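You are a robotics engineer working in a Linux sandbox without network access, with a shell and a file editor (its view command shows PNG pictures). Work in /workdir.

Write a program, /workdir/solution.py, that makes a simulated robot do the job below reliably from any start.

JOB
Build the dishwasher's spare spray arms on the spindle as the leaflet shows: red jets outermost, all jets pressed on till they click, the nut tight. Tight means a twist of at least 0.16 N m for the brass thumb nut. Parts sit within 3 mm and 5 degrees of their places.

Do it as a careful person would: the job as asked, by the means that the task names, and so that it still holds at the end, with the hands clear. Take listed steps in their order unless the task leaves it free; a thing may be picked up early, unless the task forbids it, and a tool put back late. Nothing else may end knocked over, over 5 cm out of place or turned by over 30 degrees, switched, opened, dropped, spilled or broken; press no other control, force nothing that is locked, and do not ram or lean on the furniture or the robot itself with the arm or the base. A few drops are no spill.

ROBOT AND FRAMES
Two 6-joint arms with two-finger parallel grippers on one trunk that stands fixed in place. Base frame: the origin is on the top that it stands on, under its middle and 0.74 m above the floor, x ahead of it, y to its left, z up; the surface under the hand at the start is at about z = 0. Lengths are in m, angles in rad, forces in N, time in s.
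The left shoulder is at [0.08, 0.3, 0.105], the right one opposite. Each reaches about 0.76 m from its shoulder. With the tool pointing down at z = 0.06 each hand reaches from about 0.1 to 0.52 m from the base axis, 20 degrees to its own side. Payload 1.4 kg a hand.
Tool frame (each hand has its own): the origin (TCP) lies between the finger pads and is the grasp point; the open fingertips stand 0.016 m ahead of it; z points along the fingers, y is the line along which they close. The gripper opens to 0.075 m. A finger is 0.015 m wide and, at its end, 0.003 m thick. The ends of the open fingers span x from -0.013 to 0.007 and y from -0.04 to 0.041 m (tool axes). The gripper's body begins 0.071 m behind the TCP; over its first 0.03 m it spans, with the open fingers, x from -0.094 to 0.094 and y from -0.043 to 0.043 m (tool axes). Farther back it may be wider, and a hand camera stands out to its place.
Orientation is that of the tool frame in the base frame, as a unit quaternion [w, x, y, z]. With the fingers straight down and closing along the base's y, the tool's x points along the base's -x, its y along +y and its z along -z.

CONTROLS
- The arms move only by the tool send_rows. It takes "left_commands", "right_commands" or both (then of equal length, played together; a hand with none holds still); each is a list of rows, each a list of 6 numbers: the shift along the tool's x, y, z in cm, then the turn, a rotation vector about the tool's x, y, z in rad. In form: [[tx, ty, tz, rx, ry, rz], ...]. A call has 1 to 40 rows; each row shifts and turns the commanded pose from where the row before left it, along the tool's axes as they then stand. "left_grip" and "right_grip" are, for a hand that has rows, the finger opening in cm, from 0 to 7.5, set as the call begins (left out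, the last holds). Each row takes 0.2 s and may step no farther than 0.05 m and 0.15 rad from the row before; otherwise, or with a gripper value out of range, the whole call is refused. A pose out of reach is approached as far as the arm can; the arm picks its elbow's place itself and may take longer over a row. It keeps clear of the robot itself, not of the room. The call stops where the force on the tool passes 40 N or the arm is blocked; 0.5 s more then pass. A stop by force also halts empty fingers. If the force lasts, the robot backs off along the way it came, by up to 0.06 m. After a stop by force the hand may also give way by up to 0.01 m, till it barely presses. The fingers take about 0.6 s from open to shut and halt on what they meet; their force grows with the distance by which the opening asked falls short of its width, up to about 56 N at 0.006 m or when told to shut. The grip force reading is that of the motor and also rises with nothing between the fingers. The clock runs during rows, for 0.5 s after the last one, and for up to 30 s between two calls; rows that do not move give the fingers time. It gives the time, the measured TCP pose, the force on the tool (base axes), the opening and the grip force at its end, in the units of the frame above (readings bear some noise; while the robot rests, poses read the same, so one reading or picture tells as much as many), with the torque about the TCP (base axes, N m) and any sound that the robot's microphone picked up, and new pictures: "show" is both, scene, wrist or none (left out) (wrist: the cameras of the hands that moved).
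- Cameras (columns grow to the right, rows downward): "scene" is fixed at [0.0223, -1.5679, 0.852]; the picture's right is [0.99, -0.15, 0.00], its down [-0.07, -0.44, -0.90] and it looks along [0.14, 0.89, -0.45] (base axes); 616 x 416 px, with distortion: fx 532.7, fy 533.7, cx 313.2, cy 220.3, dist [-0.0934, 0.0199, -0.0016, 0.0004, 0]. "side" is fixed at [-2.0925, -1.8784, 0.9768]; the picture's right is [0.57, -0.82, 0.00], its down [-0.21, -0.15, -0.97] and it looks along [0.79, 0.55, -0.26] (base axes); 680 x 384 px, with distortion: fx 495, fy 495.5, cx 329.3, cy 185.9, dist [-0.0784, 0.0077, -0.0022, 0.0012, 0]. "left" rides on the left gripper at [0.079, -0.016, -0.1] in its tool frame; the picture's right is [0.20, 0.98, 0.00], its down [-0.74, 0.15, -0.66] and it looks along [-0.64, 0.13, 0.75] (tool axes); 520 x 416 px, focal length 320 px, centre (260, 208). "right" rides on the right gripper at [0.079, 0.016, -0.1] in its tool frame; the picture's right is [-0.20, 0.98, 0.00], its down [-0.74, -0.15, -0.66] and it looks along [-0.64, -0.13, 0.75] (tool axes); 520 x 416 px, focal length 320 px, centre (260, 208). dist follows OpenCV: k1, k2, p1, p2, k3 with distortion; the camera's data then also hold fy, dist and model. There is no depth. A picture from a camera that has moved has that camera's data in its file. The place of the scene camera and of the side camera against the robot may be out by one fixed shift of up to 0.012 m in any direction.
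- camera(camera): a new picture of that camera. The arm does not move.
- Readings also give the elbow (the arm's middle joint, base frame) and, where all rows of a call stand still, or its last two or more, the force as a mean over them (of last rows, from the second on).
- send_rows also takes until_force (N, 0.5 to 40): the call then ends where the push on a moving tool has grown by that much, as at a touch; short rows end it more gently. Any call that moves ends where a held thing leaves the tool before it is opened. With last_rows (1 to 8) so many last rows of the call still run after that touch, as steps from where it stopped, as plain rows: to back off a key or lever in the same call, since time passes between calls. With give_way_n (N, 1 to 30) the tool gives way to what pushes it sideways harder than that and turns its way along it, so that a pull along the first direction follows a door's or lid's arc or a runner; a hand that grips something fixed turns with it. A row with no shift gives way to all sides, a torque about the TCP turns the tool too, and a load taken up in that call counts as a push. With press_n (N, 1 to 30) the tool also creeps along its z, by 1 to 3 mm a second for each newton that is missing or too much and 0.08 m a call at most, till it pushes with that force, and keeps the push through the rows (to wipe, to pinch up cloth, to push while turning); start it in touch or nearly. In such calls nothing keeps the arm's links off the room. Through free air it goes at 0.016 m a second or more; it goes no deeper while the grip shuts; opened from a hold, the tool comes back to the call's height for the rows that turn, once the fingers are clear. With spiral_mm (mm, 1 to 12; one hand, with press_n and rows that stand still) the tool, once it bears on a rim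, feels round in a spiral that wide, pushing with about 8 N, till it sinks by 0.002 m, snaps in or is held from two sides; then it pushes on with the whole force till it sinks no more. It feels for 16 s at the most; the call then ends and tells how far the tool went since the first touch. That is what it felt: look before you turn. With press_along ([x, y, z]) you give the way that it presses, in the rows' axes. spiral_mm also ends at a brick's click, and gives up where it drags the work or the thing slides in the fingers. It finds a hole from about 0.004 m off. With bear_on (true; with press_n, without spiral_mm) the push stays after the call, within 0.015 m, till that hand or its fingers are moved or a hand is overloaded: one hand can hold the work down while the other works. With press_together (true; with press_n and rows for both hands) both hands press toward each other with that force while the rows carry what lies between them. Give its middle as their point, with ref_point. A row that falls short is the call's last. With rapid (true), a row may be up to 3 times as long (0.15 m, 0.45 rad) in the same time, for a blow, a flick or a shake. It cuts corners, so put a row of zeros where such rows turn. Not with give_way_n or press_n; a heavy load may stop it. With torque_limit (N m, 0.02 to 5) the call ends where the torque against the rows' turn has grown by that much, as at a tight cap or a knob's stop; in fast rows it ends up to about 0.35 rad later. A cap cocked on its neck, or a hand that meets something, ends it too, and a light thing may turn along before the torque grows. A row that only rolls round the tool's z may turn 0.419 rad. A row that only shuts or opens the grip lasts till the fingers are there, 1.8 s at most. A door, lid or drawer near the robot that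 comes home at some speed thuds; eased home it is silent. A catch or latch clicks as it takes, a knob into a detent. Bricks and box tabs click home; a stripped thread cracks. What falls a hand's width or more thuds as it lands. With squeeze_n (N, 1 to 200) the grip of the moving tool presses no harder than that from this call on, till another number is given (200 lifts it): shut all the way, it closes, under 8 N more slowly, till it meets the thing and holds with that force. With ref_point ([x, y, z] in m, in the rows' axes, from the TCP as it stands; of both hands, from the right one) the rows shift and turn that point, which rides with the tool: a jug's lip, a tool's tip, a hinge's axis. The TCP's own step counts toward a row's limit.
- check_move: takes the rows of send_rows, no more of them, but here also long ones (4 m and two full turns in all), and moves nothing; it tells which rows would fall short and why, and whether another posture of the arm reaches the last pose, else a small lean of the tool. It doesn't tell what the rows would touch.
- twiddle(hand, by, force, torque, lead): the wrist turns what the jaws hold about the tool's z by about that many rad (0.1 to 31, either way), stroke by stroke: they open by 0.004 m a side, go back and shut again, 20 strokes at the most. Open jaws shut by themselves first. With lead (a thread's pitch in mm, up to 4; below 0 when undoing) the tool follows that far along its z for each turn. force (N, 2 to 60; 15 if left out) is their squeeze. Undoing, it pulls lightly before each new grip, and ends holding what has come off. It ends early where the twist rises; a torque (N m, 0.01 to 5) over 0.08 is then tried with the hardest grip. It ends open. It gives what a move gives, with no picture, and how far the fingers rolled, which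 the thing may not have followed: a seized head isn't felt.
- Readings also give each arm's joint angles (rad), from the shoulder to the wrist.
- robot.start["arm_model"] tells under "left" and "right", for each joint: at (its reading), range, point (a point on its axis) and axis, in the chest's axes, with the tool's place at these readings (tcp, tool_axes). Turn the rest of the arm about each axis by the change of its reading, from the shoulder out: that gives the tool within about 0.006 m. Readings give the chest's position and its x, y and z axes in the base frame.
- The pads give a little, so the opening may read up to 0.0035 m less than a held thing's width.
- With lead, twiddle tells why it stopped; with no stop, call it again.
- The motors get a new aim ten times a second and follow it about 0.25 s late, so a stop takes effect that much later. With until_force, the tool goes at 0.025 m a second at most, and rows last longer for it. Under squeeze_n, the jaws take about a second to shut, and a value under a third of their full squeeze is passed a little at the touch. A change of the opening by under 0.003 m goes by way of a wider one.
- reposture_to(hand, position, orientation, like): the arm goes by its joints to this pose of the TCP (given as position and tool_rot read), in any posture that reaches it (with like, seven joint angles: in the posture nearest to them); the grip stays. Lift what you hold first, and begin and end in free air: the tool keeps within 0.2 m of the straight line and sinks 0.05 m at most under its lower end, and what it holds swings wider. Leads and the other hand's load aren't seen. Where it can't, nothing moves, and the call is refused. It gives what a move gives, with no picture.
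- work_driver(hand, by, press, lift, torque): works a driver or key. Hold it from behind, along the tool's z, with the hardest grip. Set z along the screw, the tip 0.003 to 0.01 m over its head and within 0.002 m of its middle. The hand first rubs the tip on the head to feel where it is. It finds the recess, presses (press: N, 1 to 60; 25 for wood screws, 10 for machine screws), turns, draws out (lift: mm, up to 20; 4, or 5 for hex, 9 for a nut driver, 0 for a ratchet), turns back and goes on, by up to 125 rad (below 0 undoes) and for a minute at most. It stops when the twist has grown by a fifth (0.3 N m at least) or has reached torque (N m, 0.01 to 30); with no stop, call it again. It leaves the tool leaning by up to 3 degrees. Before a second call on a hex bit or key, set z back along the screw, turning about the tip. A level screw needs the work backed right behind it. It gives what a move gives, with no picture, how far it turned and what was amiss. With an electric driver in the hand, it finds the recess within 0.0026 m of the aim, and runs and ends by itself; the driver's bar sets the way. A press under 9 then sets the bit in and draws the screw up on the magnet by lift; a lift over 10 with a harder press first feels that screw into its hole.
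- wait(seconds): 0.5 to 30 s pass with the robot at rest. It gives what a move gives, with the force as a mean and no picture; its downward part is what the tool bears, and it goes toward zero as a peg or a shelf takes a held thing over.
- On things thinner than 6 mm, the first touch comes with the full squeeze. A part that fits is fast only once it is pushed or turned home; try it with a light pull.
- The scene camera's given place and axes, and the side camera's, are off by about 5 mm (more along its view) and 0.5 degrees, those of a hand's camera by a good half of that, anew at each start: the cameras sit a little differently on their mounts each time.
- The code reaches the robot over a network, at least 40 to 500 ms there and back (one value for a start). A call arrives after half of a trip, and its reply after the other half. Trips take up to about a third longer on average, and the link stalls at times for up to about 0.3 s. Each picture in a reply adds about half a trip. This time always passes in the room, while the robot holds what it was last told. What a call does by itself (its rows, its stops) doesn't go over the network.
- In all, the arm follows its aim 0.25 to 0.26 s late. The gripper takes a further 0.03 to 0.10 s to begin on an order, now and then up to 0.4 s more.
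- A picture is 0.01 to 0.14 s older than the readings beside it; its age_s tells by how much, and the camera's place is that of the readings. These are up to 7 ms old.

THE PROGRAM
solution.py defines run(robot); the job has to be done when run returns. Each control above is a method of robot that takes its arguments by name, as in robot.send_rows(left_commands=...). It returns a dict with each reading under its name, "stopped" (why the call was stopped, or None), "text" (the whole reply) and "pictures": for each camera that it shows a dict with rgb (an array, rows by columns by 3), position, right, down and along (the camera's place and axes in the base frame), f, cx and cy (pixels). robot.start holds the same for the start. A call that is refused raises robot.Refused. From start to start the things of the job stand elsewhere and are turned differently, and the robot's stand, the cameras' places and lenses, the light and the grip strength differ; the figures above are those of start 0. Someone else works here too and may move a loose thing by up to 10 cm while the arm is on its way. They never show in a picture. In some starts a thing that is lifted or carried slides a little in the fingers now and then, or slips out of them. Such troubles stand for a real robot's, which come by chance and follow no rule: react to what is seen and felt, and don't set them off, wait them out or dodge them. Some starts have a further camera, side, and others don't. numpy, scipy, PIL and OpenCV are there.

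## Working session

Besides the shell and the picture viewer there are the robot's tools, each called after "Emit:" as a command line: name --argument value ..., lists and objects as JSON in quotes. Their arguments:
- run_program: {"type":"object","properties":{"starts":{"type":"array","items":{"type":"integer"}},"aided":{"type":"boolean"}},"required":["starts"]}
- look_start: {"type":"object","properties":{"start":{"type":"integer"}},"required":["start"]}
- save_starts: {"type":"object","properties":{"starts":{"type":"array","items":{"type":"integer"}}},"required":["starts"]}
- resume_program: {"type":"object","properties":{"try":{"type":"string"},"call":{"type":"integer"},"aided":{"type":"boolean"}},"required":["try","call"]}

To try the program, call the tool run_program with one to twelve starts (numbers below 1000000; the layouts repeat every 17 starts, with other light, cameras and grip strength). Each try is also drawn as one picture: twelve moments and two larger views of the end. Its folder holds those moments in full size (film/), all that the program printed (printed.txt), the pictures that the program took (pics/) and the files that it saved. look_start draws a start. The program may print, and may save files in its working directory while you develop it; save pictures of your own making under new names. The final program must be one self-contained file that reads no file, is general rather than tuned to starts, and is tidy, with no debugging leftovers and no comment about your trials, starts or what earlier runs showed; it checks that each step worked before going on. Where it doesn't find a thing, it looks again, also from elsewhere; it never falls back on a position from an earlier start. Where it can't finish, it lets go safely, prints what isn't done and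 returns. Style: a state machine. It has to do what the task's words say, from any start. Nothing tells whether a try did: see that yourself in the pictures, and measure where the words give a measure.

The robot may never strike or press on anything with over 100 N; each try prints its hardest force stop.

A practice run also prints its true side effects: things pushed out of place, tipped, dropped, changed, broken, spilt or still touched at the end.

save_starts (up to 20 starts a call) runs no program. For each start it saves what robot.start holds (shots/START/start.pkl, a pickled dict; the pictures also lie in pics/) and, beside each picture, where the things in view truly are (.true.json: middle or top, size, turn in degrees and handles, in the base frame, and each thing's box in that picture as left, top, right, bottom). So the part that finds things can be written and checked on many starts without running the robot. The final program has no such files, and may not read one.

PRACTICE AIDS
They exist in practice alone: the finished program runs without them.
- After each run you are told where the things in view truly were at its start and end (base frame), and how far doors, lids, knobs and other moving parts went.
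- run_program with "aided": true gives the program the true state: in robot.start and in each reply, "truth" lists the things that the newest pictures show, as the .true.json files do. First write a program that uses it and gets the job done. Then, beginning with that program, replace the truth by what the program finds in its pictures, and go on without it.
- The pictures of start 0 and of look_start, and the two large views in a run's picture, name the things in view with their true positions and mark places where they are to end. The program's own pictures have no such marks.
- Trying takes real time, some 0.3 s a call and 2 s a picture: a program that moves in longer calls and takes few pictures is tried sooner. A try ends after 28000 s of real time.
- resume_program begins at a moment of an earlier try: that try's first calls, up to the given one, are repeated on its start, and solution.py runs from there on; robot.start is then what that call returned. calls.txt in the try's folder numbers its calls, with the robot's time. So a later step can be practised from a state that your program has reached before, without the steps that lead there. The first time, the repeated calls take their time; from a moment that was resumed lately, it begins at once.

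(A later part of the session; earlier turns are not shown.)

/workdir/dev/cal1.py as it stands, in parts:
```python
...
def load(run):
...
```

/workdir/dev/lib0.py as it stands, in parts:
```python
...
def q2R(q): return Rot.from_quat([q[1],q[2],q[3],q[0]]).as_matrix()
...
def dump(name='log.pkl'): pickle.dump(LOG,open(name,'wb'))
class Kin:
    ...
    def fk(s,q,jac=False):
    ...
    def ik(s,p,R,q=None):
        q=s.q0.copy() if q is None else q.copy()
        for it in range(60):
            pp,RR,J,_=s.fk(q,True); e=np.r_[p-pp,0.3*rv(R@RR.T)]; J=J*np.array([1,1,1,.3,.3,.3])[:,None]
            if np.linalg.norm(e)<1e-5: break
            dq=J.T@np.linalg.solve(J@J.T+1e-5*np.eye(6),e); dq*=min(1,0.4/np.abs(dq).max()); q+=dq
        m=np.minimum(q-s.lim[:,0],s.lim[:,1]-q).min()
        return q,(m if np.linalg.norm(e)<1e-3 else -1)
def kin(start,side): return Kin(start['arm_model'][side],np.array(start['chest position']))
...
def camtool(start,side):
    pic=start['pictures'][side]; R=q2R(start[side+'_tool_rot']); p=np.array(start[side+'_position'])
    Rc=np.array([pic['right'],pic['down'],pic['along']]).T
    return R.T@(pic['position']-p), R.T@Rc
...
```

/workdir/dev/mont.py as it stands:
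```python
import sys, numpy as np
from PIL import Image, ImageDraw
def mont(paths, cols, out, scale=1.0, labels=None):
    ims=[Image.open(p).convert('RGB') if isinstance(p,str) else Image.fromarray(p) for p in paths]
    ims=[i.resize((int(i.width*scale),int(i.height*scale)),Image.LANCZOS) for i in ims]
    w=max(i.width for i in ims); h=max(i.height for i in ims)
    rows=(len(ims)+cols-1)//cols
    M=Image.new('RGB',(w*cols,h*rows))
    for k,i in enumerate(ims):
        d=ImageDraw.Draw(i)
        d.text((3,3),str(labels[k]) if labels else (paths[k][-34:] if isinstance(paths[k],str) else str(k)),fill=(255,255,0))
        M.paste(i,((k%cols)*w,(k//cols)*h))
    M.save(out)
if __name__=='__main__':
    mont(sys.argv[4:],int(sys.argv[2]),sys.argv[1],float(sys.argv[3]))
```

View /workdir/pics/m1.png

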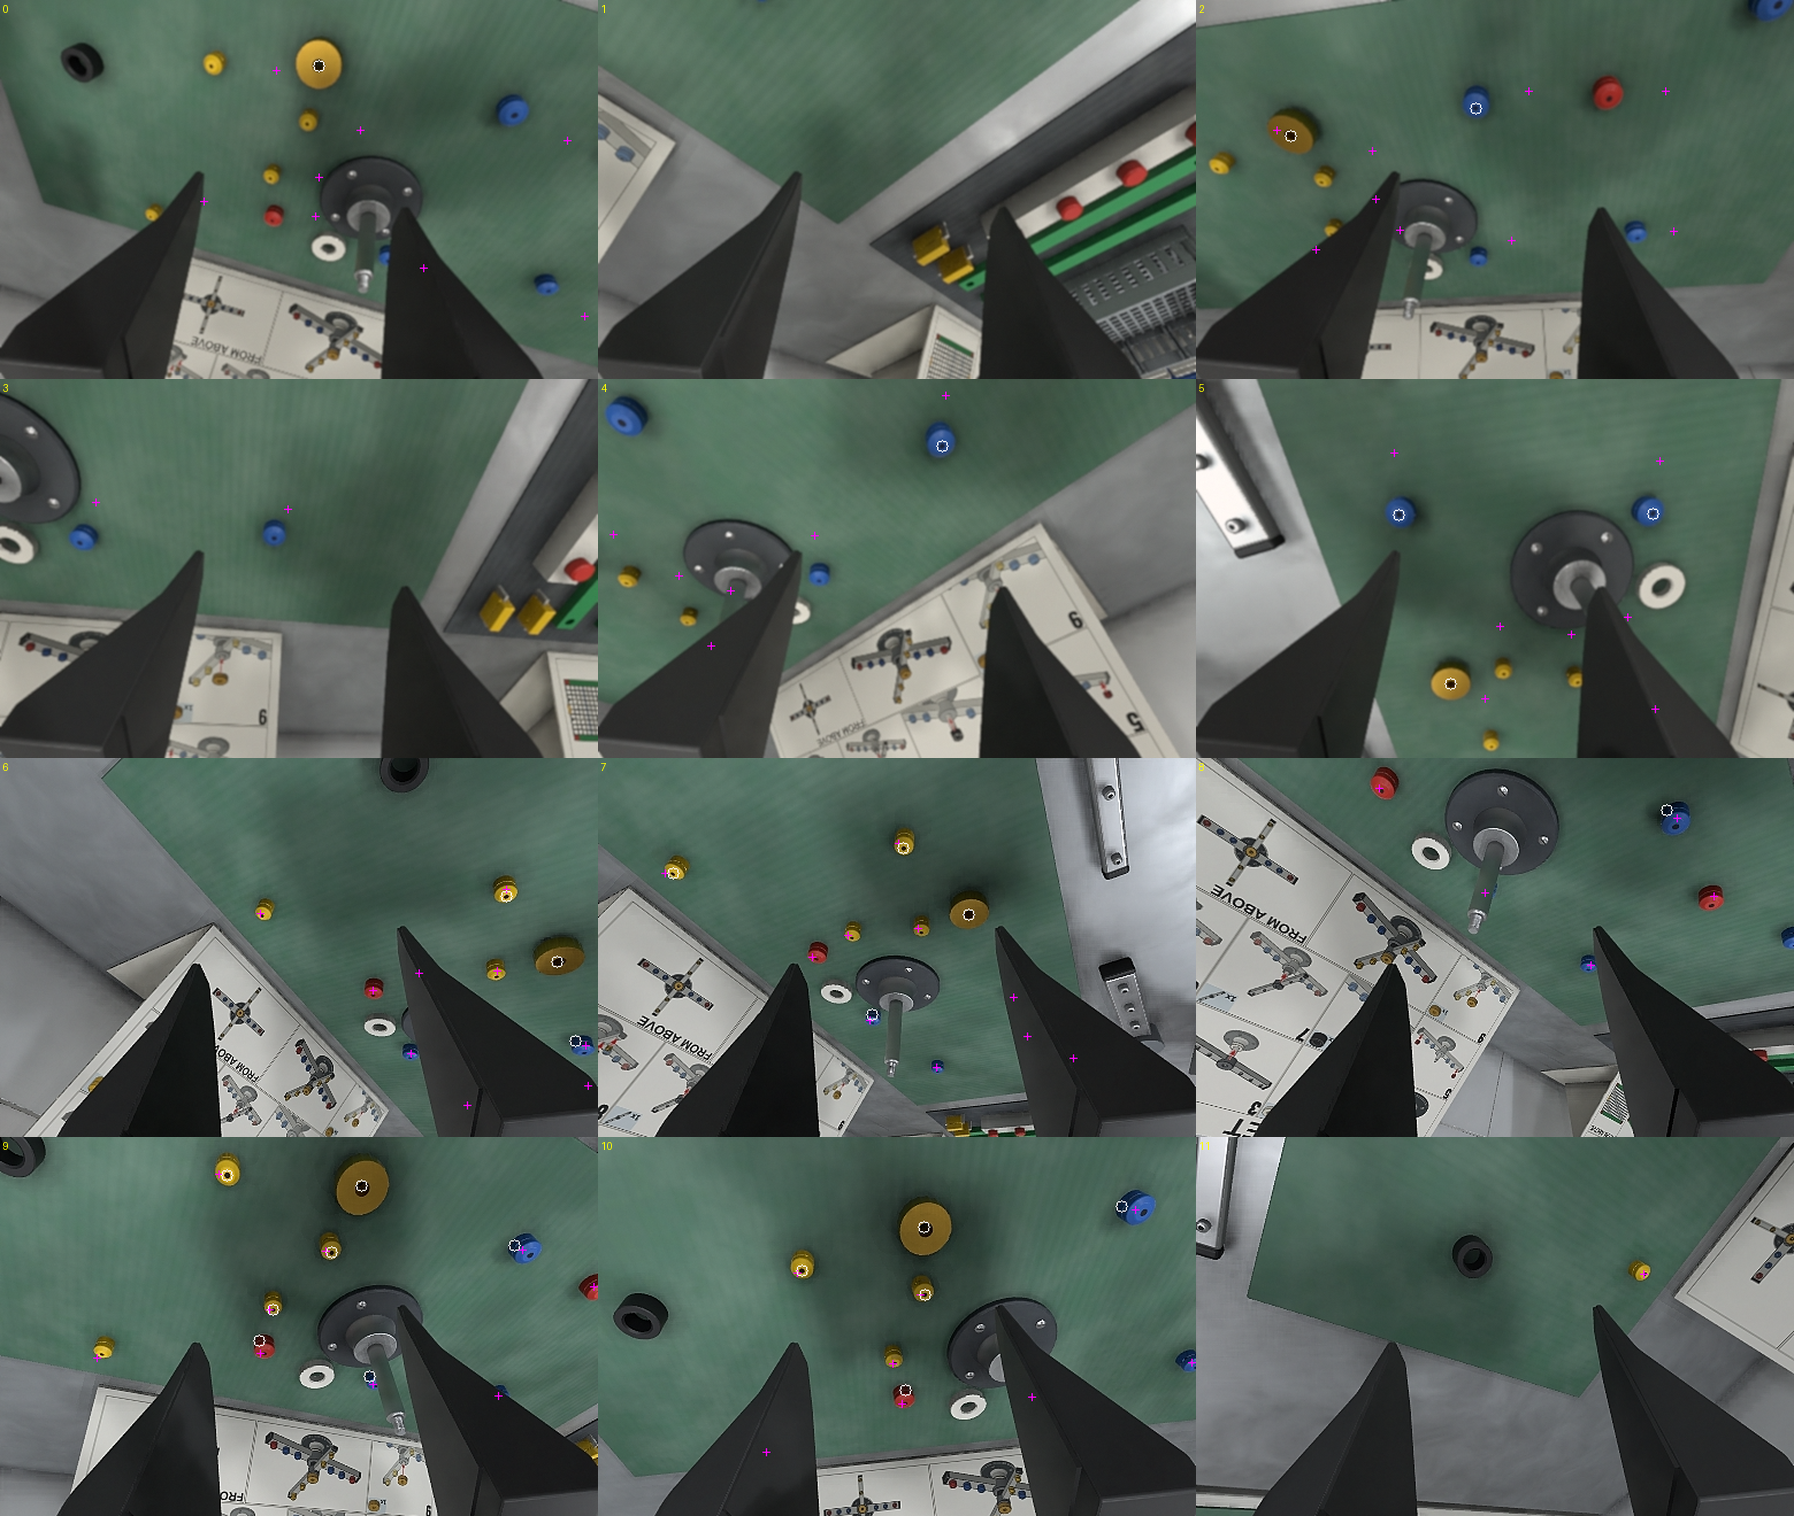

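```bash
cd /workdir; python3 - <<'E'
import sys,json,pickle; sys.path.insert(0,'dev')
import numpy as np,cv2
from mont import mont
ims=[];lab=[]
def blobc(rgb):
    f=rgb.astype(np.float32)+4; r,g,b=f[...,0],f[...,1],f[...,2]
    for m in ((b>1.3*g)&(b>1.8*r),(r>1.9*g)&(r>1.9*b),(g>2.0*b)&(r>g*1.0)&(r<1.6*g)):
        n,l,st,cen=cv2.connectedComponentsWithStats(m.astype(np.uint8))
        for i in range(1,n):
            if st[i,4]>350 and 32<cen[i][0]<488 and 32<cen[i][1]<200: yield cen[i]
for s in range(17):
    d=pickle.load(open(f'shots/{s}/start.pkl','rb'))
    for side in ('left','right'):
        rgb=d['pictures'][side]['rgb']
        for c in list(blobc(rgb))[:2]:
            x,y=int(c[0]),int(c[1]); ims.append(cv2.resize(rgb[y-32:y+32,x-32:x+32],None,fx=3,fy=3,interpolation=cv2.INTER_NEAREST)); lab.append(f'{s}{side[0]}')
mont(ims,9,'pics/m1.png',1,lab)
ims=[pickle.load(open(f'shots/{s}/start.pkl','rb'))['pictures'][side]['rgb'] for s in range(17) for side in ('left','right')]
mont(ims,6,'pics/m2.png',0.6)
E
```

```text
(no output)
```

View /workdir/pics/m1.png

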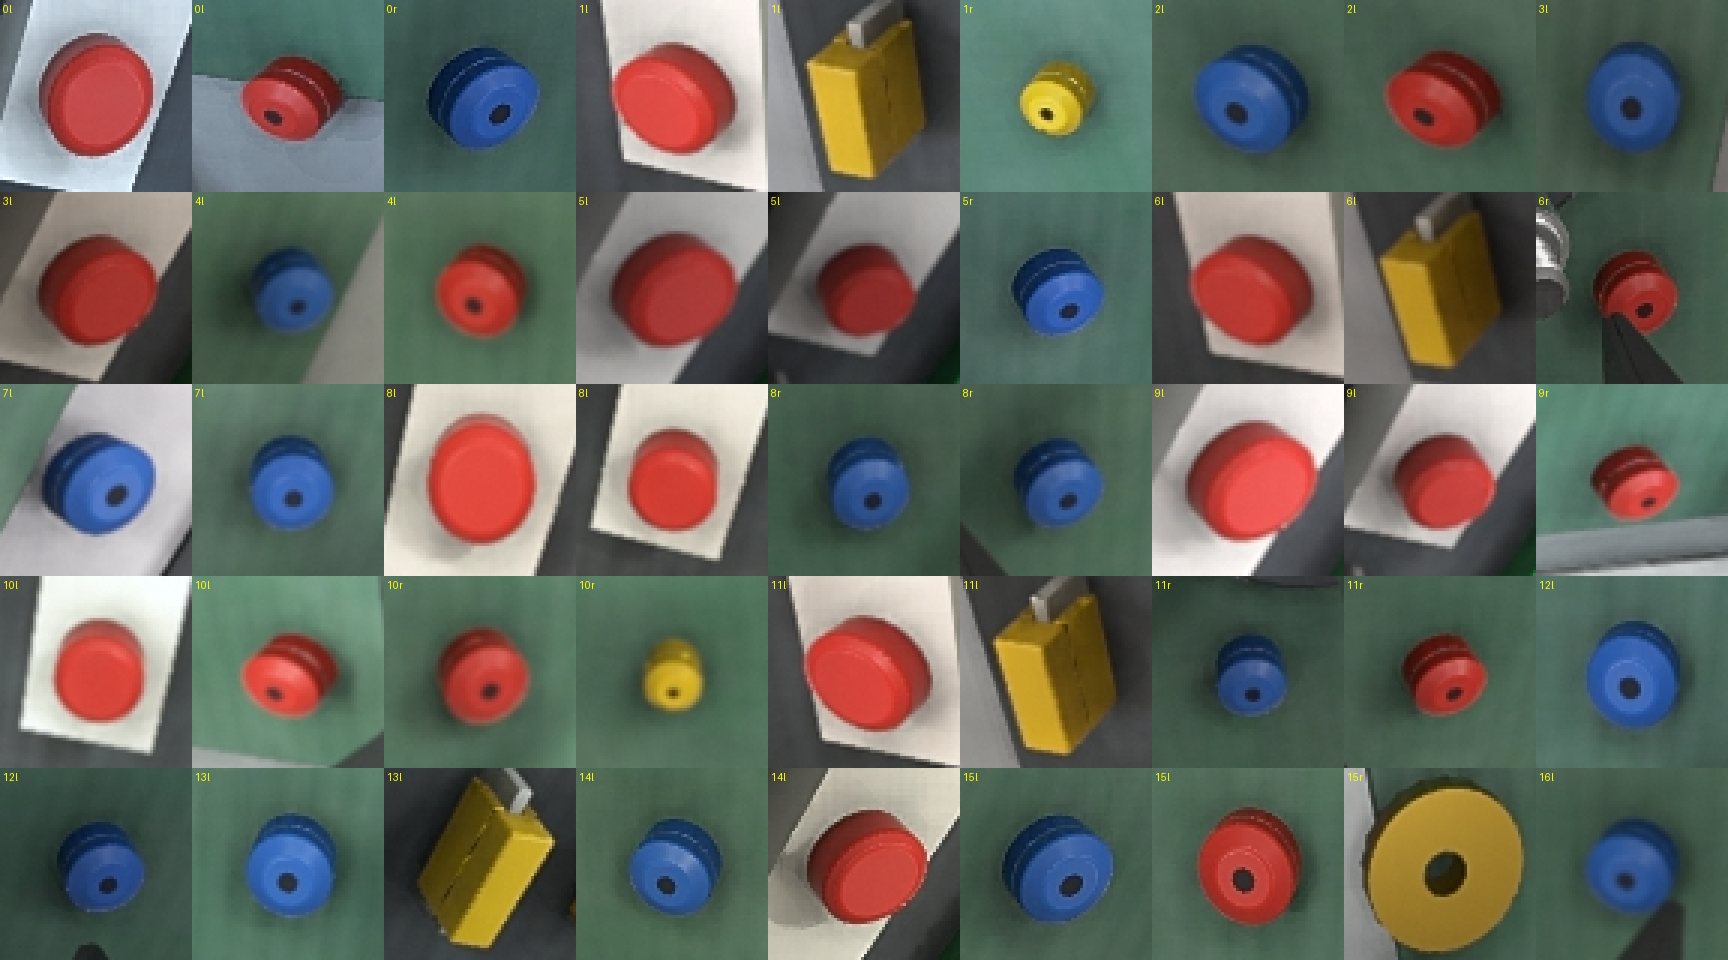

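View /workdir/pics/m2.png

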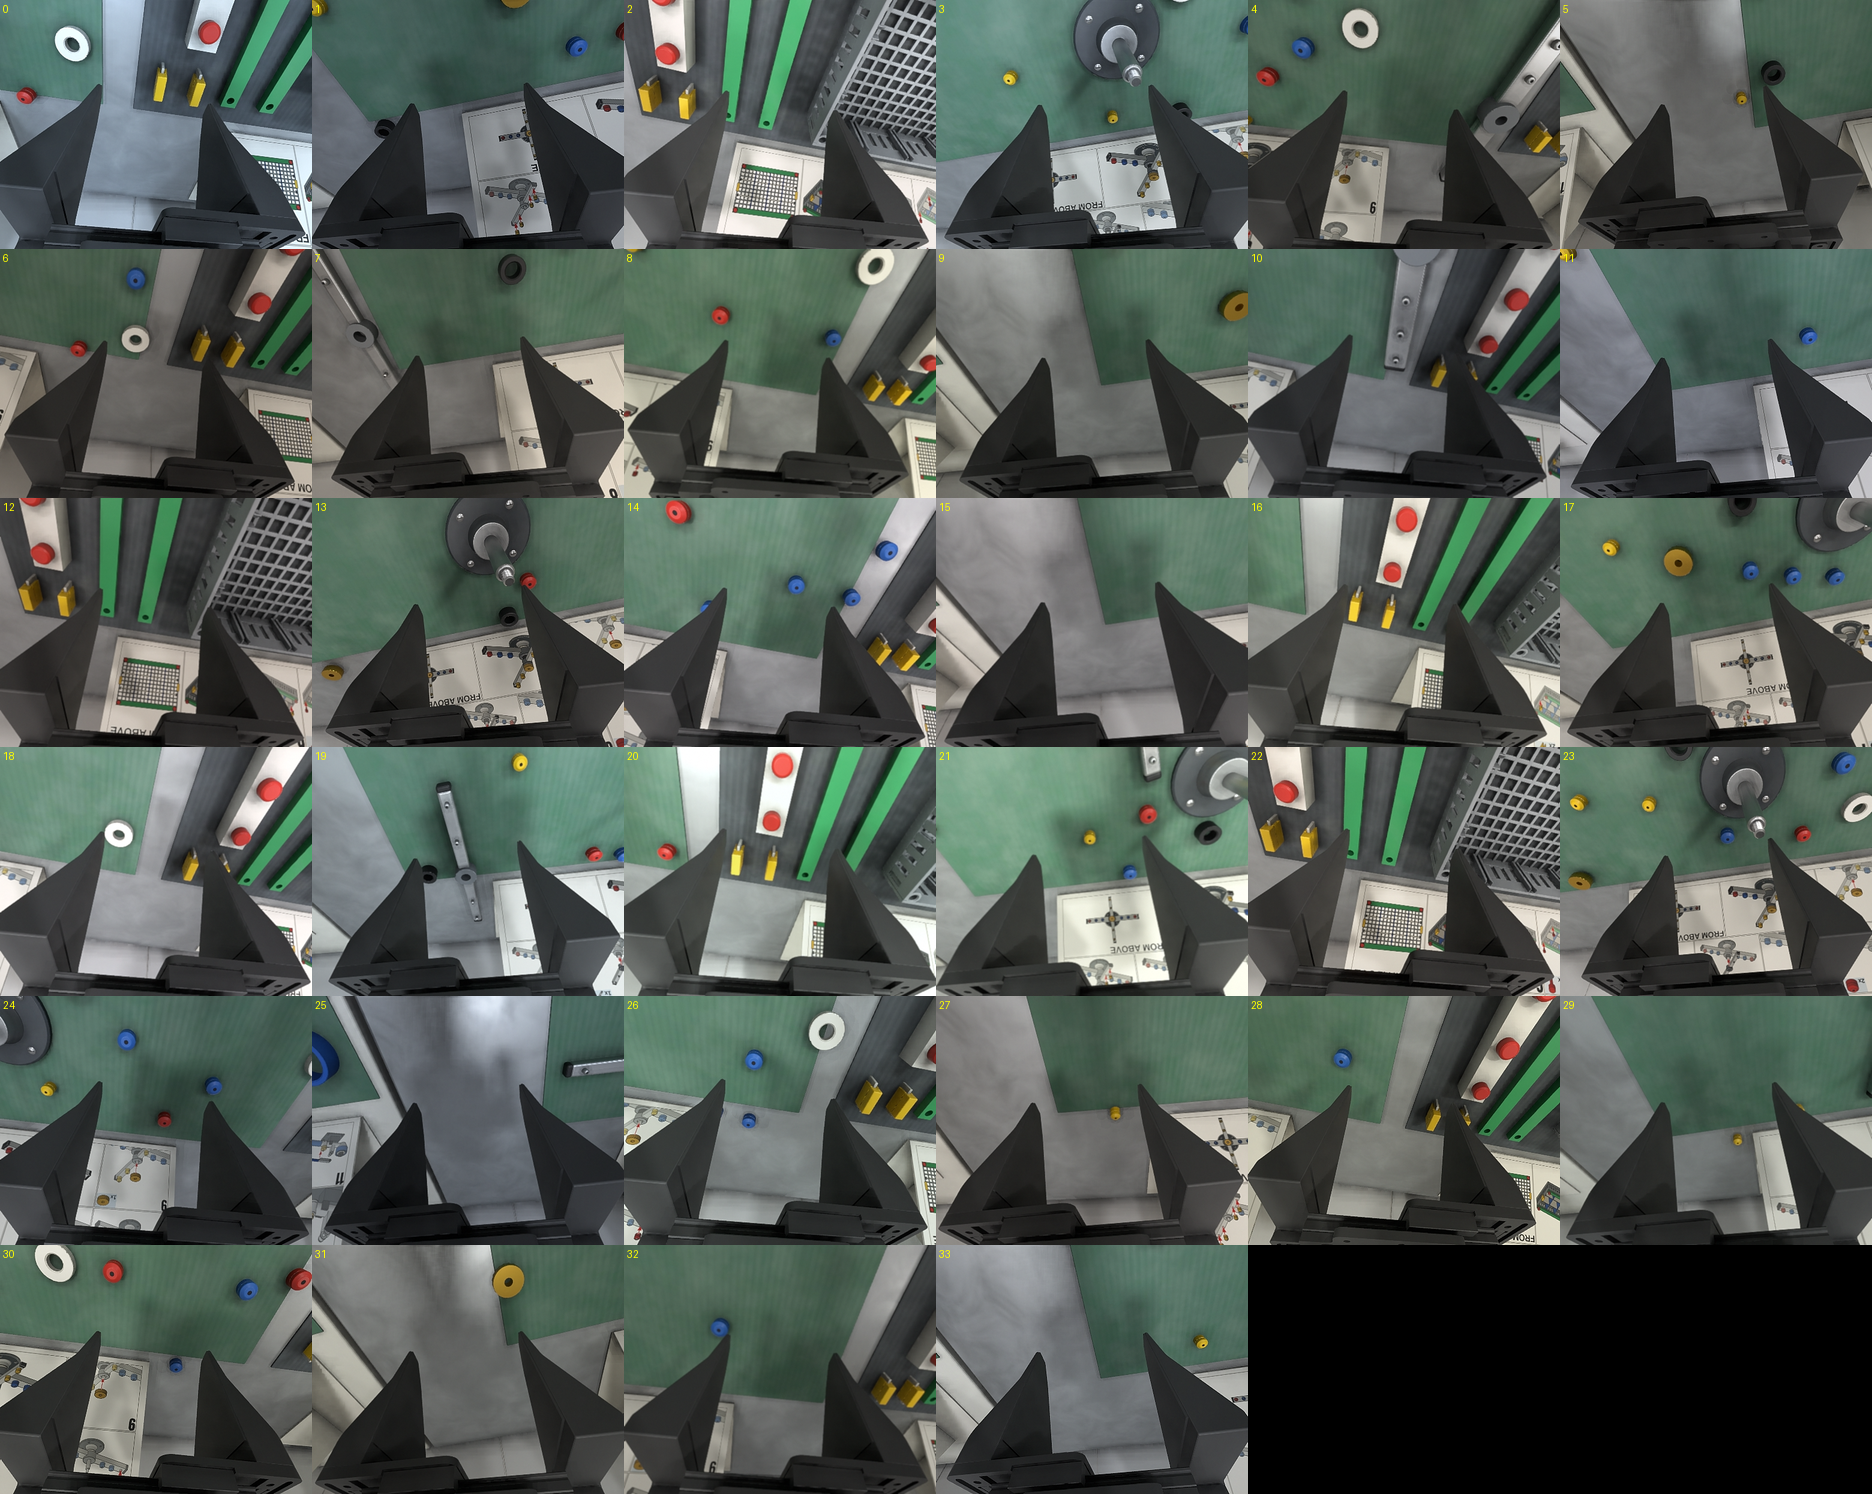

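```bash
cd /workdir; cat > dev/cal1.py <<'E'
import sys; sys.path.insert(0,'dev')
from lib0 import *
import cv2
from scipy import ndimage as ndi
from scipy.optimize import least_squares
np.set_printoptions(precision=2,suppress=True,linewidth=200)
def blobs(pic):
    rgb=pic['rgb']; Rc=np.array([pic['right'],pic['down'],pic['along']])
    f=rgb.astype(np.float32)+4; r,g,b=f[...,0],f[...,1],f[...,2]
    out=[]
    for name,m,ch,D in (('wash jet',(b>1.3*g)&(b>1.8*r),b,.018),('drive jet',(r>1.6*g)&(r>1.6*b),r,.018),('rinse jet',(g>1.8*b)&(r>g*1.0)&(r<1.6*g),r,.014)):
        m=ndi.binary_fill_holes(ndi.binary_closing(m,iterations=1))
        n,lab,st,cen=cv2.connectedComponentsWithStats(m.astype(np.uint8))
        for i in range(1,n):
            x,y,w,h,a=st[i]
            if a<80 or x<2 or y<2 or x+w>518 or y+h>414: continue
            ray=Rc.T@np.r_[(cen[i]-[260,208])/320,1]
            if ray[2]>-0.3: continue
            Z=(0.011-pic['position'][2])/ray[2]; ex=(D*320/Z)**2*np.linalg.norm(ray)
            if not 0.6<a/ex<1.5: continue
            X=Rc@(Z*ray+[0,0,0.008]); pr=X[:2]/X[2]*320+[260,208]
            s=D*0.22*320/Z/2.8
            dog=cv2.GaussianBlur(ch,(0,0),s*1.8+.5)-cv2.GaussianBlur(ch,(0,0),s)
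            yy,xx=np.mgrid[:416,:520]; vv=np.where(np.hypot(xx-pr[0],yy-pr[1])<0.22*np.sqrt(a),dog,-99); k=np.unravel_index(vv.argmax(),vv.shape)
            w3=dog[k[0]-1:k[0]+2,k[1]-1:k[1]+2]
            if w3.max()>w3[1,1] or w3[1,1]<0.06*ch[k]: continue
            c=np.array([k[1]+0.5*(w3[1,0]-w3[1,2])/(w3[1,0]+w3[1,2]-2*w3[1,1]),k[0]+0.5*(w3[0,1]-w3[2,1])/(w3[0,1]+w3[2,1]-2*w3[1,1])])
            out.append((name,c))
    return out
if __name__=='__main__':
  for run in sys.argv[1:]:
    s=int(run.split('start')[1]); st=pickle.load(open(f'shots/{s}/start.pkl','rb'))
    L=pickle.load(open(run+'/log.pkl','rb')); T={}
    for l in L:
        for t in l[4].get('truth',[]):
            if 'jet' in t['name'] and t['tilt']==0: T[(t['name'],)+tuple(t['centre'][:2])]=t
    T=list(T.values()); P=np.array([t['centre'][:2]+[t['foot_top_z'][1]] for t in T])
    obs=[(l[1],{k:v for k,v in l[4].items() if k!='pictures'},blobs(l[4]['pictures'][l[1]]),l[2],l[3]) for l in L if l[0]=='cal']
    print(run,len(T),sum(len(o[2]) for o in obs))
    pickle.dump((st,P,[t['name'] for t in T],obs),open(run+'/obs.pkl','wb'))
E
cat > dev/cal2.py <<'E'
import sys; sys.path.insert(0,'dev')
from lib0 import *
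from scipy.optimize import least_squares
np.set_printoptions(precision=2,suppress=True,linewidth=250)
def gravity(K,q):
    p,R,J,P=K.fk(q,True); A=J[3:].T
    com=[(P[1]+P[2])/2,(P[2]+P[3])/2,P[3]*0.3+P[4]*0.7,P[5],p-0.1*R[:,2]]; m=[1.2,0.7,0.45,0.4,0.9]
    return np.array([sum(m[k]*A[j]@np.cross(com[k]-P[j],[0,0,-9.81]) for k in range(max(j-1,0),5)) for j in range(6)])
def skew(a): return np.array([[0,-a[2],a[1]],[a[2],0,-a[0]],[-a[1],a[0],0]])
def fkv(K,Q):
    R=np.broadcast_to(np.eye(3),(len(Q),3,3)); t=np.zeros((len(Q),3))
    for i in range(6):
        S=skew(K.ax[i]); a=(Q[:,i]-K.q0[i])[:,None,None]; Ri=np.eye(3)+np.sin(a)*S+(1-np.cos(a))*(S@S)
        t=t+np.einsum('nij,nj->ni',R,K.pt[i]-Ri@K.pt[i]); R=R@Ri
    return R@K.p0+t,R@K.R0
N=54
for run in sys.argv[2:]:
    st,P,names,obs=pickle.load(open(run+'/obs.pkl','rb'))
    for side in ('left','right'):
        K=kin(st,side); c,Rc=camtool(st,side)
        Q=[];G=[];E=[];UV=[];NM=[];V=[]
        for v,(s,d,o,cp,cR) in enumerate(obs):
            if s!=side or not o: continue
            q0=np.array(d[side+'_joint angles'])[K.idx]
            q,_=K.ik(np.array(d[side+'_position']),q2R(d[side+'_tool_rot']),q0); qc,_=K.ik(cp,cR,q0)
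            for n,uv in o: Q.append(q);G.append(gravity(K,q));E.append(qc-q);UV.append(uv);NM.append([n!=m for m in names]);V.append(v)
        Q,G,E,UV,NM,V=map(np.array,(Q,G,E,UV,NM,V))
        def proj(x,model,PP):
            dq=x[:6]+0*Q
            if 'g' in model: dq+=x[12:18]*G*0.1
            if 'b' in model: dq+=x[18:24]*np.tanh(G/0.05)*0.2
            if 's' in model: dq+=x[24:30]*(Q-K.q0)*0.3
            if 'e' in model: dq+=x[36:42]*np.tanh(E/0.005)*0.2
            p,R=fkv(K,Q+dq)
            if 'w' in model: W=Rot.from_rotvec(x[33:36]*0.3).as_matrix(); p=(p-K.pt[0])@W.T+K.pt[0]+x[30:33]*0.1; R=W@R
            if 't' in model: p=p+R@x[42:45]*0.3; R=R@Rot.from_rotvec(x[45:48]).as_matrix()
            X=np.einsum('nkj,nji->nki',PP-(p+R@(c+x[6:9]*0.1))[:,None],R@Rc@Rot.from_rotvec(x[9:12]*0.2).as_matrix())
            return X[...,:2]/X[...,2:]*319.7*(1+(0.2*x[48] if 'f' in model else 0))+[259.5,207.5]
        x=np.zeros(N)
        for gate in (90,50,25,12,8):
            D=np.linalg.norm(proj(x,'gt',P[None])-UV[:,None],axis=2)+1e3*NM; J=D.argmin(1); ok=D.min(1)<gate
            res=lambda x,model: np.r_[(proj(x,model,P[J][:,None])[:,0]-UV)[ok].ravel(),x/0.04*0.5]
            x=least_squares(res,x,args=('gt',),loss='soft_l1',f_scale=gate/8,max_nfev=30).x
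        print(run,side,len(Q),ok.sum(),'raw',np.median(np.abs(res(np.zeros(N),'')[:-N])))
        for model in sys.argv[1].split(','):
            r=least_squares(res,np.zeros(N),args=(model,),loss='soft_l1',max_nfev=60)
            x=r.x; e=np.abs(r.fun[:-N])
            print('  ',model.ljust(3),'cost %.0f med %.2f p90 %.2f'%(r.cost,np.median(e),np.percentile(e,90)),'off',np.degrees(x[:6]),'cam',x[6:9]*100,np.degrees(x[9:12]*0.2),np.degrees(x[12:18]*0.1) if 'g' in model else '',np.degrees(x[18:24]*0.2) if 'b' in model else '',x[24:30]*30 if 's' in model else '',np.r_[x[30:33]*100,np.degrees(x[33:36]*0.3)] if 'w' in model else '',np.degrees(x[36:42]*0.2) if 'e' in model else '',np.r_[x[42:45]*300,np.degrees(x[45:48])] if 't' in model else '',x[48]*20 if 'f' in model else '')
print('G range',G.min(0),G.max(0))
E
export OMP_NUM_THREADS=1; python3 dev/cal1.py runs/007_start9 runs/007_start4 runs/007_start16; time python3 dev/cal2.py ,g,t,gb,gs,gw,ge,gt,gf runs/007_start9 runs/007_start4 runs/007_start16
```

```text
runs/007_start9 9 171
runs/007_start4 10 182
runs/007_start16 10 228
runs/007_start9 left 74 63 raw 4.35953623446683
       cost 74 med 0.93 p90 2.18 off [ 0.05 -0.25  1.74 -2.11 -0.36  0.81] cam [-3.11  0.66 -4.96] [-0.19 -0.06 -0.1 ]       
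   g   cost 61 med 0.70 p90 1.98 off [ 0.09 -2.75  6.27 -3.58 -0.3   0.83] cam [-5.75  0.96 -4.21] [ 0.26 -0.05 -0.1 ] [ 0.    0.14 -0.49  0.87 -0.07 -0.26]      
   t   cost 74 med 0.94 p90 2.17 off [ 0.05 -0.25  1.76 -2.12 -0.36  0.41] cam [-0.34  0.03 -0.52] [-0.02  0.01 -0.02]      [-3.07  0.28 -4.75  0.08 -0.18 -0.42] 
   gb  cost 57 med 0.67 p90 1.93 off [ 0.07 -2.66  5.78 -3.42 -0.3   0.86] cam [-5.8   0.9  -3.49] [ 0.23 -0.07 -0.12] [ 0.    0.14 -0.45  0.51  0.05 -0.05] [ 0.   -0.09  0.15  0.14 -0.06 -0.09]     
   gs  cost 52 med 0.79 p90 1.82 off [-0.14 -2.69  3.05 -2.7  -0.29  0.8 ] cam [-5.76  0.77 -2.05] [ 0.41 -0.03 -0.07] [ 0.    0.15 -0.03  0.82 -0.08  0.07]  [ 0.54  0.83  0.62  1.46 -1.05  0.13]    
   gw  cost 43 med 0.64 p90 1.58 off [ 0.01 -1.23  0.94 -1.73 -0.33  0.75] cam [-3.97  1.54 -4.28] [ 0.16 -0.17 -0.23] [-0.    0.07  0.02  0.07  0.13  0.09]   [-2.83  1.14 -5.05  0.69 -0.5  -0.  ]   
   ge  cost 33 med 0.46 p90 1.35 off [-0.16 -1.83  3.64 -2.34 -0.61  0.67] cam [-3.21 -0.78 -1.31] [-0.07  0.14  0.13] [-0.    0.1  -0.28  0.56 -0.   -0.25]    [-0.24 -0.11 -0.06 -0.05 -0.16 -0.09]  
   gt  cost 61 med 0.72 p90 1.98 off [ 0.09 -2.78  6.33 -3.62 -0.29  0.42] cam [-0.53  0.04 -0.39] [-0.01  0.01 -0.02] [-0.    0.15 -0.49  0.87 -0.08 -0.27]     [-4.89  0.43 -3.56  0.16  0.27 -0.44] 
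   gf  cost 60 med 0.72 p90 1.94 off [ 0.08 -2.68  6.1  -3.57 -0.3   0.84] cam [-7.02  0.97 -3.01] [ 0.2  -0.03 -0.07] [-0.    0.14 -0.46  0.79 -0.18 -0.31]      -0.7642014527102172
runs/007_start9 right 97 93 raw 10.394827333984757
       cost 230 med 1.38 p90 4.36 off [ 0.89 -0.93  1.98 -3.4  -0.47 -3.67] cam [ 8.23  1.72 -6.26] [-0.6  -0.11 -0.3 ]       
   g   cost 197 med 1.12 p90 3.88 off [ 0.84 -3.22 10.18 -6.26 -0.56 -3.9 ] cam [  4.02   0.64 -13.22] [-0.08 -0.08 -0.24] [ 0.    0.15 -0.92  0.78 -0.71 -0.06]      
   t   cost 229 med 1.38 p90 4.36 off [ 0.89 -0.91  1.98 -3.41 -0.47 -1.88] cam [ 0.71 -0.02 -0.7 ] [-0.02  0.03 -0.06]      [ 6.7  -0.35 -6.44  0.38 -0.54 -1.87] 
   gb  cost 195 med 1.03 p90 3.90 off [ 0.86 -3.15 10.48 -6.34 -0.55 -3.89] cam [  3.68   0.57 -13.63] [-0.05 -0.08 -0.24] [-0.    0.15 -1.    0.69 -0.47  0.06] [-0.   -0.1   0.17  0.07 -0.11 -0.06]     
   gs  cost 133 med 0.92 p90 2.48 off [-0.13 -0.86  2.24 -2.16 -1.1  -4.3 ] cam [4.98 1.41 1.73] [ 0.22 -0.22 -0.42] [-0.   -0.04 -0.24  0.78 -0.09  0.13]  [ 1.74  5.84  1.88 -0.05 -3.21  0.28]    
   gw  cost 69 med 0.63 p90 1.64 off [-0.53 -1.94  0.46 -3.73 -1.   -4.72] cam [ 4.76 -0.57 -5.86] [ 0.51  0.02 -0.11] [ 0.    0.07  0.13 -0.07  0.21  0.08]   [-11.53   3.38   0.32  -1.21   0.33  -0.05]   
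   ge  cost 193 med 1.13 p90 3.58 off [ 0.84 -3.55  9.85 -5.91 -0.57 -3.89] cam [  3.98   0.77 -10.66] [-0.12 -0.11 -0.27] [-0.    0.17 -0.9   0.83 -0.73 -0.03]    [-0.03 -0.02 -0.01 -0.02 -0.08 -0.11]  
   gt  cost 196 med 1.11 p90 3.86 off [ 0.85 -3.17 10.48 -6.36 -0.55 -2.  ] cam [ 0.39 -0.12 -1.26] [-0.02  0.03 -0.06] [-0.    0.15 -0.96  0.79 -0.8  -0.05]     [  3.53  -1.12 -12.61   0.21  -0.06  -1.96] 
   gf  cost 195 med 1.23 p90 3.87 off [ 0.83 -3.28 10.42 -6.28 -0.56 -3.96] cam [  5.5    0.7  -15.83] [ 0.02 -0.04 -0.19] [-0.    0.15 -0.96  0.83 -0.77 -0.08]      1.1763156559238723
runs/007_start4 left 100 99 raw 9.608603351538491
       cost 247 med 1.46 p90 4.21 off [-1.08  1.87 -0.59  1.09 -0.62  0.18] cam [  6.13   0.51 -14.71] [ 0.55  0.06 -0.  ]       
   g   cost 216 med 1.19 p90 3.85 off [-1.14  3.86 -1.12  1.31 -0.67  0.05] cam [  6.7    0.38 -18.81] [-0.69 -0.15 -0.17] [ 0.   -0.12  0.1  -0.34 -2.6   0.94]      
   t   cost 246 med 1.47 p90 4.20 off [-1.08  1.87 -0.57  1.08 -0.62  0.1 ] cam [ 0.69  0.04 -1.27] [ 0.01  0.01 -0.  ]      [  6.32   0.33 -12.86   0.08   0.56  -0.11] 
   gb  cost 203 med 1.10 p90 3.56 off [-0.93  3.57 -0.17  1.36 -0.38  0.18] cam [  6.4    1.53 -17.8 ] [-0.76 -0.35 -0.41] [ 0.   -0.12 -0.06  0.12 -1.93 -0.22] [ 0.    0.11 -0.01 -0.07 -0.3   0.4 ]     
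   gs  cost 136 med 0.95 p90 2.63 off [-0.16  3.02 -0.62  2.65 -0.27  0.53] cam [ 2.67  0.2  -8.03] [-0.48 -0.08 -0.11] [ 0.   -0.09 -0.21  0.02 -3.05  0.  ]  [-1.87 -0.03 -0.22 -3.22 -4.8  -0.16]    
   gw  cost 78 med 0.73 p90 1.54 off [-0.19  0.78  1.56  1.11 -0.54  0.74] cam [  5.18   0.2  -15.47] [-0.04  0.05 -0.02] [ 0.    0.04 -0.11 -0.   -0.83 -0.13]   [ 8.46  0.01 -6.18  0.15 -0.94  0.02]   
   ge  cost 185 med 1.00 p90 3.49 off [-1.1   2.65 -2.2   1.82 -0.57  0.07] cam [  7.14   0.36 -12.78] [-0.17 -0.11 -0.14] [-0.   -0.04  0.19  0.09 -1.25  0.31]    [-0.12 -0.22 -0.06 -0.11 -0.1   0.13]  
   gt  cost 214 med 1.18 p90 3.83 off [-1.13  3.99 -0.8   1.24 -0.66  0.04] cam [ 0.52  0.03 -1.69] [-0.05 -0.   -0.01] [-0.   -0.12  0.06 -0.36 -2.77  1.  ]     [  5.     0.27 -18.8    0.1   -0.77  -0.05] 
   gf  cost 214 med 1.15 p90 3.67 off [-1.07  3.83 -1.14  1.19 -0.58  0.11] cam [  2.57   1.23 -16.19] [-0.58 -0.17 -0.22] [ 0.   -0.11  0.14 -0.46 -2.85  1.47]      -1.8209253359867805
runs/007_start4 right 82 78 raw 11.349536537063273
       cost 220 med 1.58 p90 4.22 off [-1.    2.34  0.89 -0.58 -0.03 -1.9 ] cam [  2.39  -2.23 -16.22] [0.56 0.14 0.12]       
   g   cost 211 med 1.53 p90 3.94 off [-1.03  4.02 -3.95  0.89 -0.08 -1.89] cam [  3.44  -2.06 -15.39] [0.34 0.15 0.12] [-0.   -0.1   0.6  -0.92 -0.03 -0.13]      
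   t   cost 218 med 1.59 p90 4.24 off [-0.99  2.33  0.95 -0.65 -0.02 -0.97] cam [ 0.33 -0.24 -1.38] [ 0.    0.02 -0.02]      [  2.85  -2.3  -14.29  -0.3    0.55  -0.9 ] 
   gb  cost 205 med 1.41 p90 3.86 off [-1.01  3.61 -4.58  1.05 -0.04 -1.88] cam [  4.27  -1.81 -12.97] [0.39 0.08 0.06] [ 0.   -0.09  0.7  -0.98 -0.37 -0.12] [ 0.    0.11 -0.13  0.09  0.27  0.03]     
   gs  cost 118 med 1.09 p90 2.65 off [ 0.85  3.32 -3.75  1.03  0.83 -1.06] cam [  4.24  -1.55 -10.29] [-0.03  0.15  0.15] [ 0.   -0.06  0.52 -0.95  0.29 -0.08]  [-3.33 -1.53 -0.63 -2.14 -0.58 -0.49]    
   gw  cost 56 med 0.58 p90 1.65 off [-0.2   0.42  1.65  1.27  0.12 -1.12] cam [ 5.62 -1.73 -8.55] [-0.4   0.26  0.25] [ 0.    0.02 -0.04 -0.07 -0.02 -0.09]   [11.58  3.42 -4.47 -1.01 -1.43 -0.02]   
   ge  cost 174 med 1.03 p90 4.21 off [-1.13  2.04 -7.54  2.01 -0.08 -2.18] cam [ 3.43 -0.68 -5.1 ] [ 0.3   0.04 -0.03] [-0.    0.05  1.14 -0.68  0.13  0.13]    [-0.09 -0.29 -0.13 -0.12 -0.29  0.07]  
   gt  cost 210 med 1.52 p90 3.98 off [-1.02  4.02 -3.72  0.79 -0.07 -0.96] cam [ 0.39 -0.23 -1.36] [-0.    0.02 -0.02] [ 0.   -0.1   0.58 -0.91 -0.06 -0.13]     [  3.45  -2.21 -13.97  -0.27   0.32  -0.89] 
   gf  cost 210 med 1.38 p90 3.89 off [-1.03  4.06 -4.16  0.91 -0.07 -1.8 ] cam [  1.33  -1.81 -12.38] [0.26 0.05 0.03] [ 0.   -0.1   0.64 -0.98 -0.01 -0.07]      -1.474619203063382
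runs/007_start16 left 104 61 raw 29.837338848742633
       cost 369 med 2.88 p90 8.08 off [-2.58  6.73 -4.13  5.23  1.47 -4.27] cam [  4.22  -0.87 -16.24] [ 0.7  -0.17  0.03]       
   g   cost 220 med 1.86 p90 5.62 off [-2.74 10.71 -9.63  9.33  1.37 -4.29] cam [ 6.03 -0.71  1.88] [-1.2  -0.67 -0.32] [ 0.   -0.46  0.24  1.4  -2.11 -0.01]      
   t   cost 367 med 2.88 p90 8.11 off [-2.55  6.72 -4.04  5.14  1.52 -2.16] cam [ 0.53  0.02 -1.38] [ 0.02 -0.05  0.05]      [  4.66   0.44 -14.37   0.28   0.74   2.14] 
   gb  cost 212 med 1.85 p90 5.11 off [ -2.53   9.97 -10.14   9.62   1.67  -3.93] cam [ 3.86 -2.19  5.81] [-1.23 -0.49 -0.16] [ 0.   -0.46  0.37  1.18 -1.36 -0.1 ] [ 0.    0.17 -0.17  0.15 -0.42  0.08]     
   gs  cost 145 med 1.26 p90 4.17 off [-0.94  5.   -3.59  6.48  1.69 -3.4 ] cam [ 3.25 -1.78 -4.53] [-1.04 -0.34 -0.08] [-0.    0.15 -0.32  1.94 -1.52 -0.21]  [-3.32 -6.55  0.44  1.97  2.21 -0.13]    
   gw  cost 49 med 0.56 p90 1.72 off [-0.15 -0.22 -1.74  7.55  1.49 -1.6 ] cam [ 1.27 -1.24 -2.46] [-0.35 -0.12  0.01] [ 0.    0.05  0.21  0.33 -0.17 -0.06]   [ 27.16  -5.62 -11.23   0.96   0.05   0.01]   
   ge  cost 162 med 1.13 p90 4.48 off [-2.62  9.36 -8.74  6.78  1.42 -4.46] cam [ 5.2  -1.53 -5.44] [-0.3  -0.26 -0.01] [-0.   -0.33  0.53  1.08 -0.73  0.18]    [ 0.05 -0.33 -0.02  0.08  0.41 -0.46]  
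   gt  cost 218 med 1.81 p90 5.64 off [-2.75 11.08 -9.29  9.34  1.37 -2.23] cam [ 0.43  0.02 -0.09] [-0.04 -0.07  0.04] [ 0.   -0.48  0.17  1.39 -2.25 -0.  ]     [ 3.94  0.31 -0.69  0.54 -1.52  2.21] 
   gf  cost 220 med 1.81 p90 5.64 off [-2.73 10.7  -9.67  9.29  1.38 -4.3 ] cam [ 5.37 -0.46  2.3 ] [-1.22 -0.69 -0.34] [ 0.   -0.46  0.26  1.35 -2.18 -0.01]      -0.39774542210254626
runs/007_start16 right 124 122 raw 2.3870244229289668
       cost 108 med 0.62 p90 1.92 off [ 0.17  0.75  0.3  -0.79  0.67 -0.62] cam [ 2.02 -1.06 -7.33] [0.21 0.04 0.05]       
   g   cost 104 med 0.64 p90 1.96 off [ 0.14  0.71  1.32 -1.05  0.64 -0.61] cam [ 1.66 -0.67 -8.98] [ 0.28 -0.03 -0.02] [ 0.    0.01 -0.14 -0.08  0.03  0.11]      
   t   cost 108 med 0.62 p90 1.93 off [ 0.17  0.75  0.32 -0.81  0.68 -0.31] cam [ 0.24 -0.12 -0.69] [ 0.    0.01 -0.  ]      [ 2.11 -1.06 -6.45 -0.1   0.2  -0.28] 
   gb  cost 93 med 0.61 p90 1.76 off [ 0.14  0.57  1.53 -1.22  0.65 -0.62] cam [ 2.02 -0.28 -8.84] [ 0.27 -0.07 -0.07] [ 0.    0.01 -0.17 -0.08 -0.7   0.04] [0.   0.02 0.06 0.05 0.24 0.11]     
   gs  cost 81 med 0.55 p90 1.62 off [ 0.62  0.61  1.17 -1.05  0.84 -0.47] cam [ 1.5  -0.43 -6.22] [ 0.33 -0.07 -0.06] [ 0.    0.01 -0.13  0.2   0.4  -0.28]  [-0.96  0.88  0.38  0.07 -0.7  -0.51]    
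   gw  cost 61 med 0.43 p90 1.33 off [ 0.03 -0.3   2.01 -0.74  0.68 -0.6 ] cam [ 2.22 -1.98 -8.86] [0.06 0.16 0.19] [-0.    0.05 -0.2  -0.1  -0.01  0.33]   [ 1.98  3.49 -5.65 -0.44 -0.63  0.  ]   
   ge  cost 66 med 0.46 p90 1.36 off [ 0.22  0.07 -0.12 -0.43  0.56 -0.59] cam [ 0.71  0.13 -4.36] [ 0.36 -0.16 -0.17] [-0.    0.04  0.05 -0.08  0.14 -0.09]    [-0.24 -0.04 -0.02 -0.   -0.08 -0.1 ]  
   gt  cost 104 med 0.64 p90 1.98 off [ 0.14  0.71  1.4  -1.09  0.64 -0.31] cam [ 0.21 -0.09 -0.84] [ 0.    0.   -0.01] [-0.    0.01 -0.15 -0.08  0.02  0.11]     [ 1.9  -0.79 -7.93 -0.02  0.28 -0.29] 
   gf  cost 103 med 0.63 p90 1.95 off [ 0.15  0.75  1.25 -0.99  0.65 -0.65] cam [  3.23  -0.62 -10.24] [0.25 0.01 0.02] [ 0.    0.   -0.14 -0.05  0.06  0.09]      0.771537520841103
G range [ 0.    2.12  4.93 -0.25 -0.39 -0.15] [0.   8.14 5.79 0.74 0.43 0.1 ]
real	0m48.726s
user	0m47.901s
sys	0m0.111s
```

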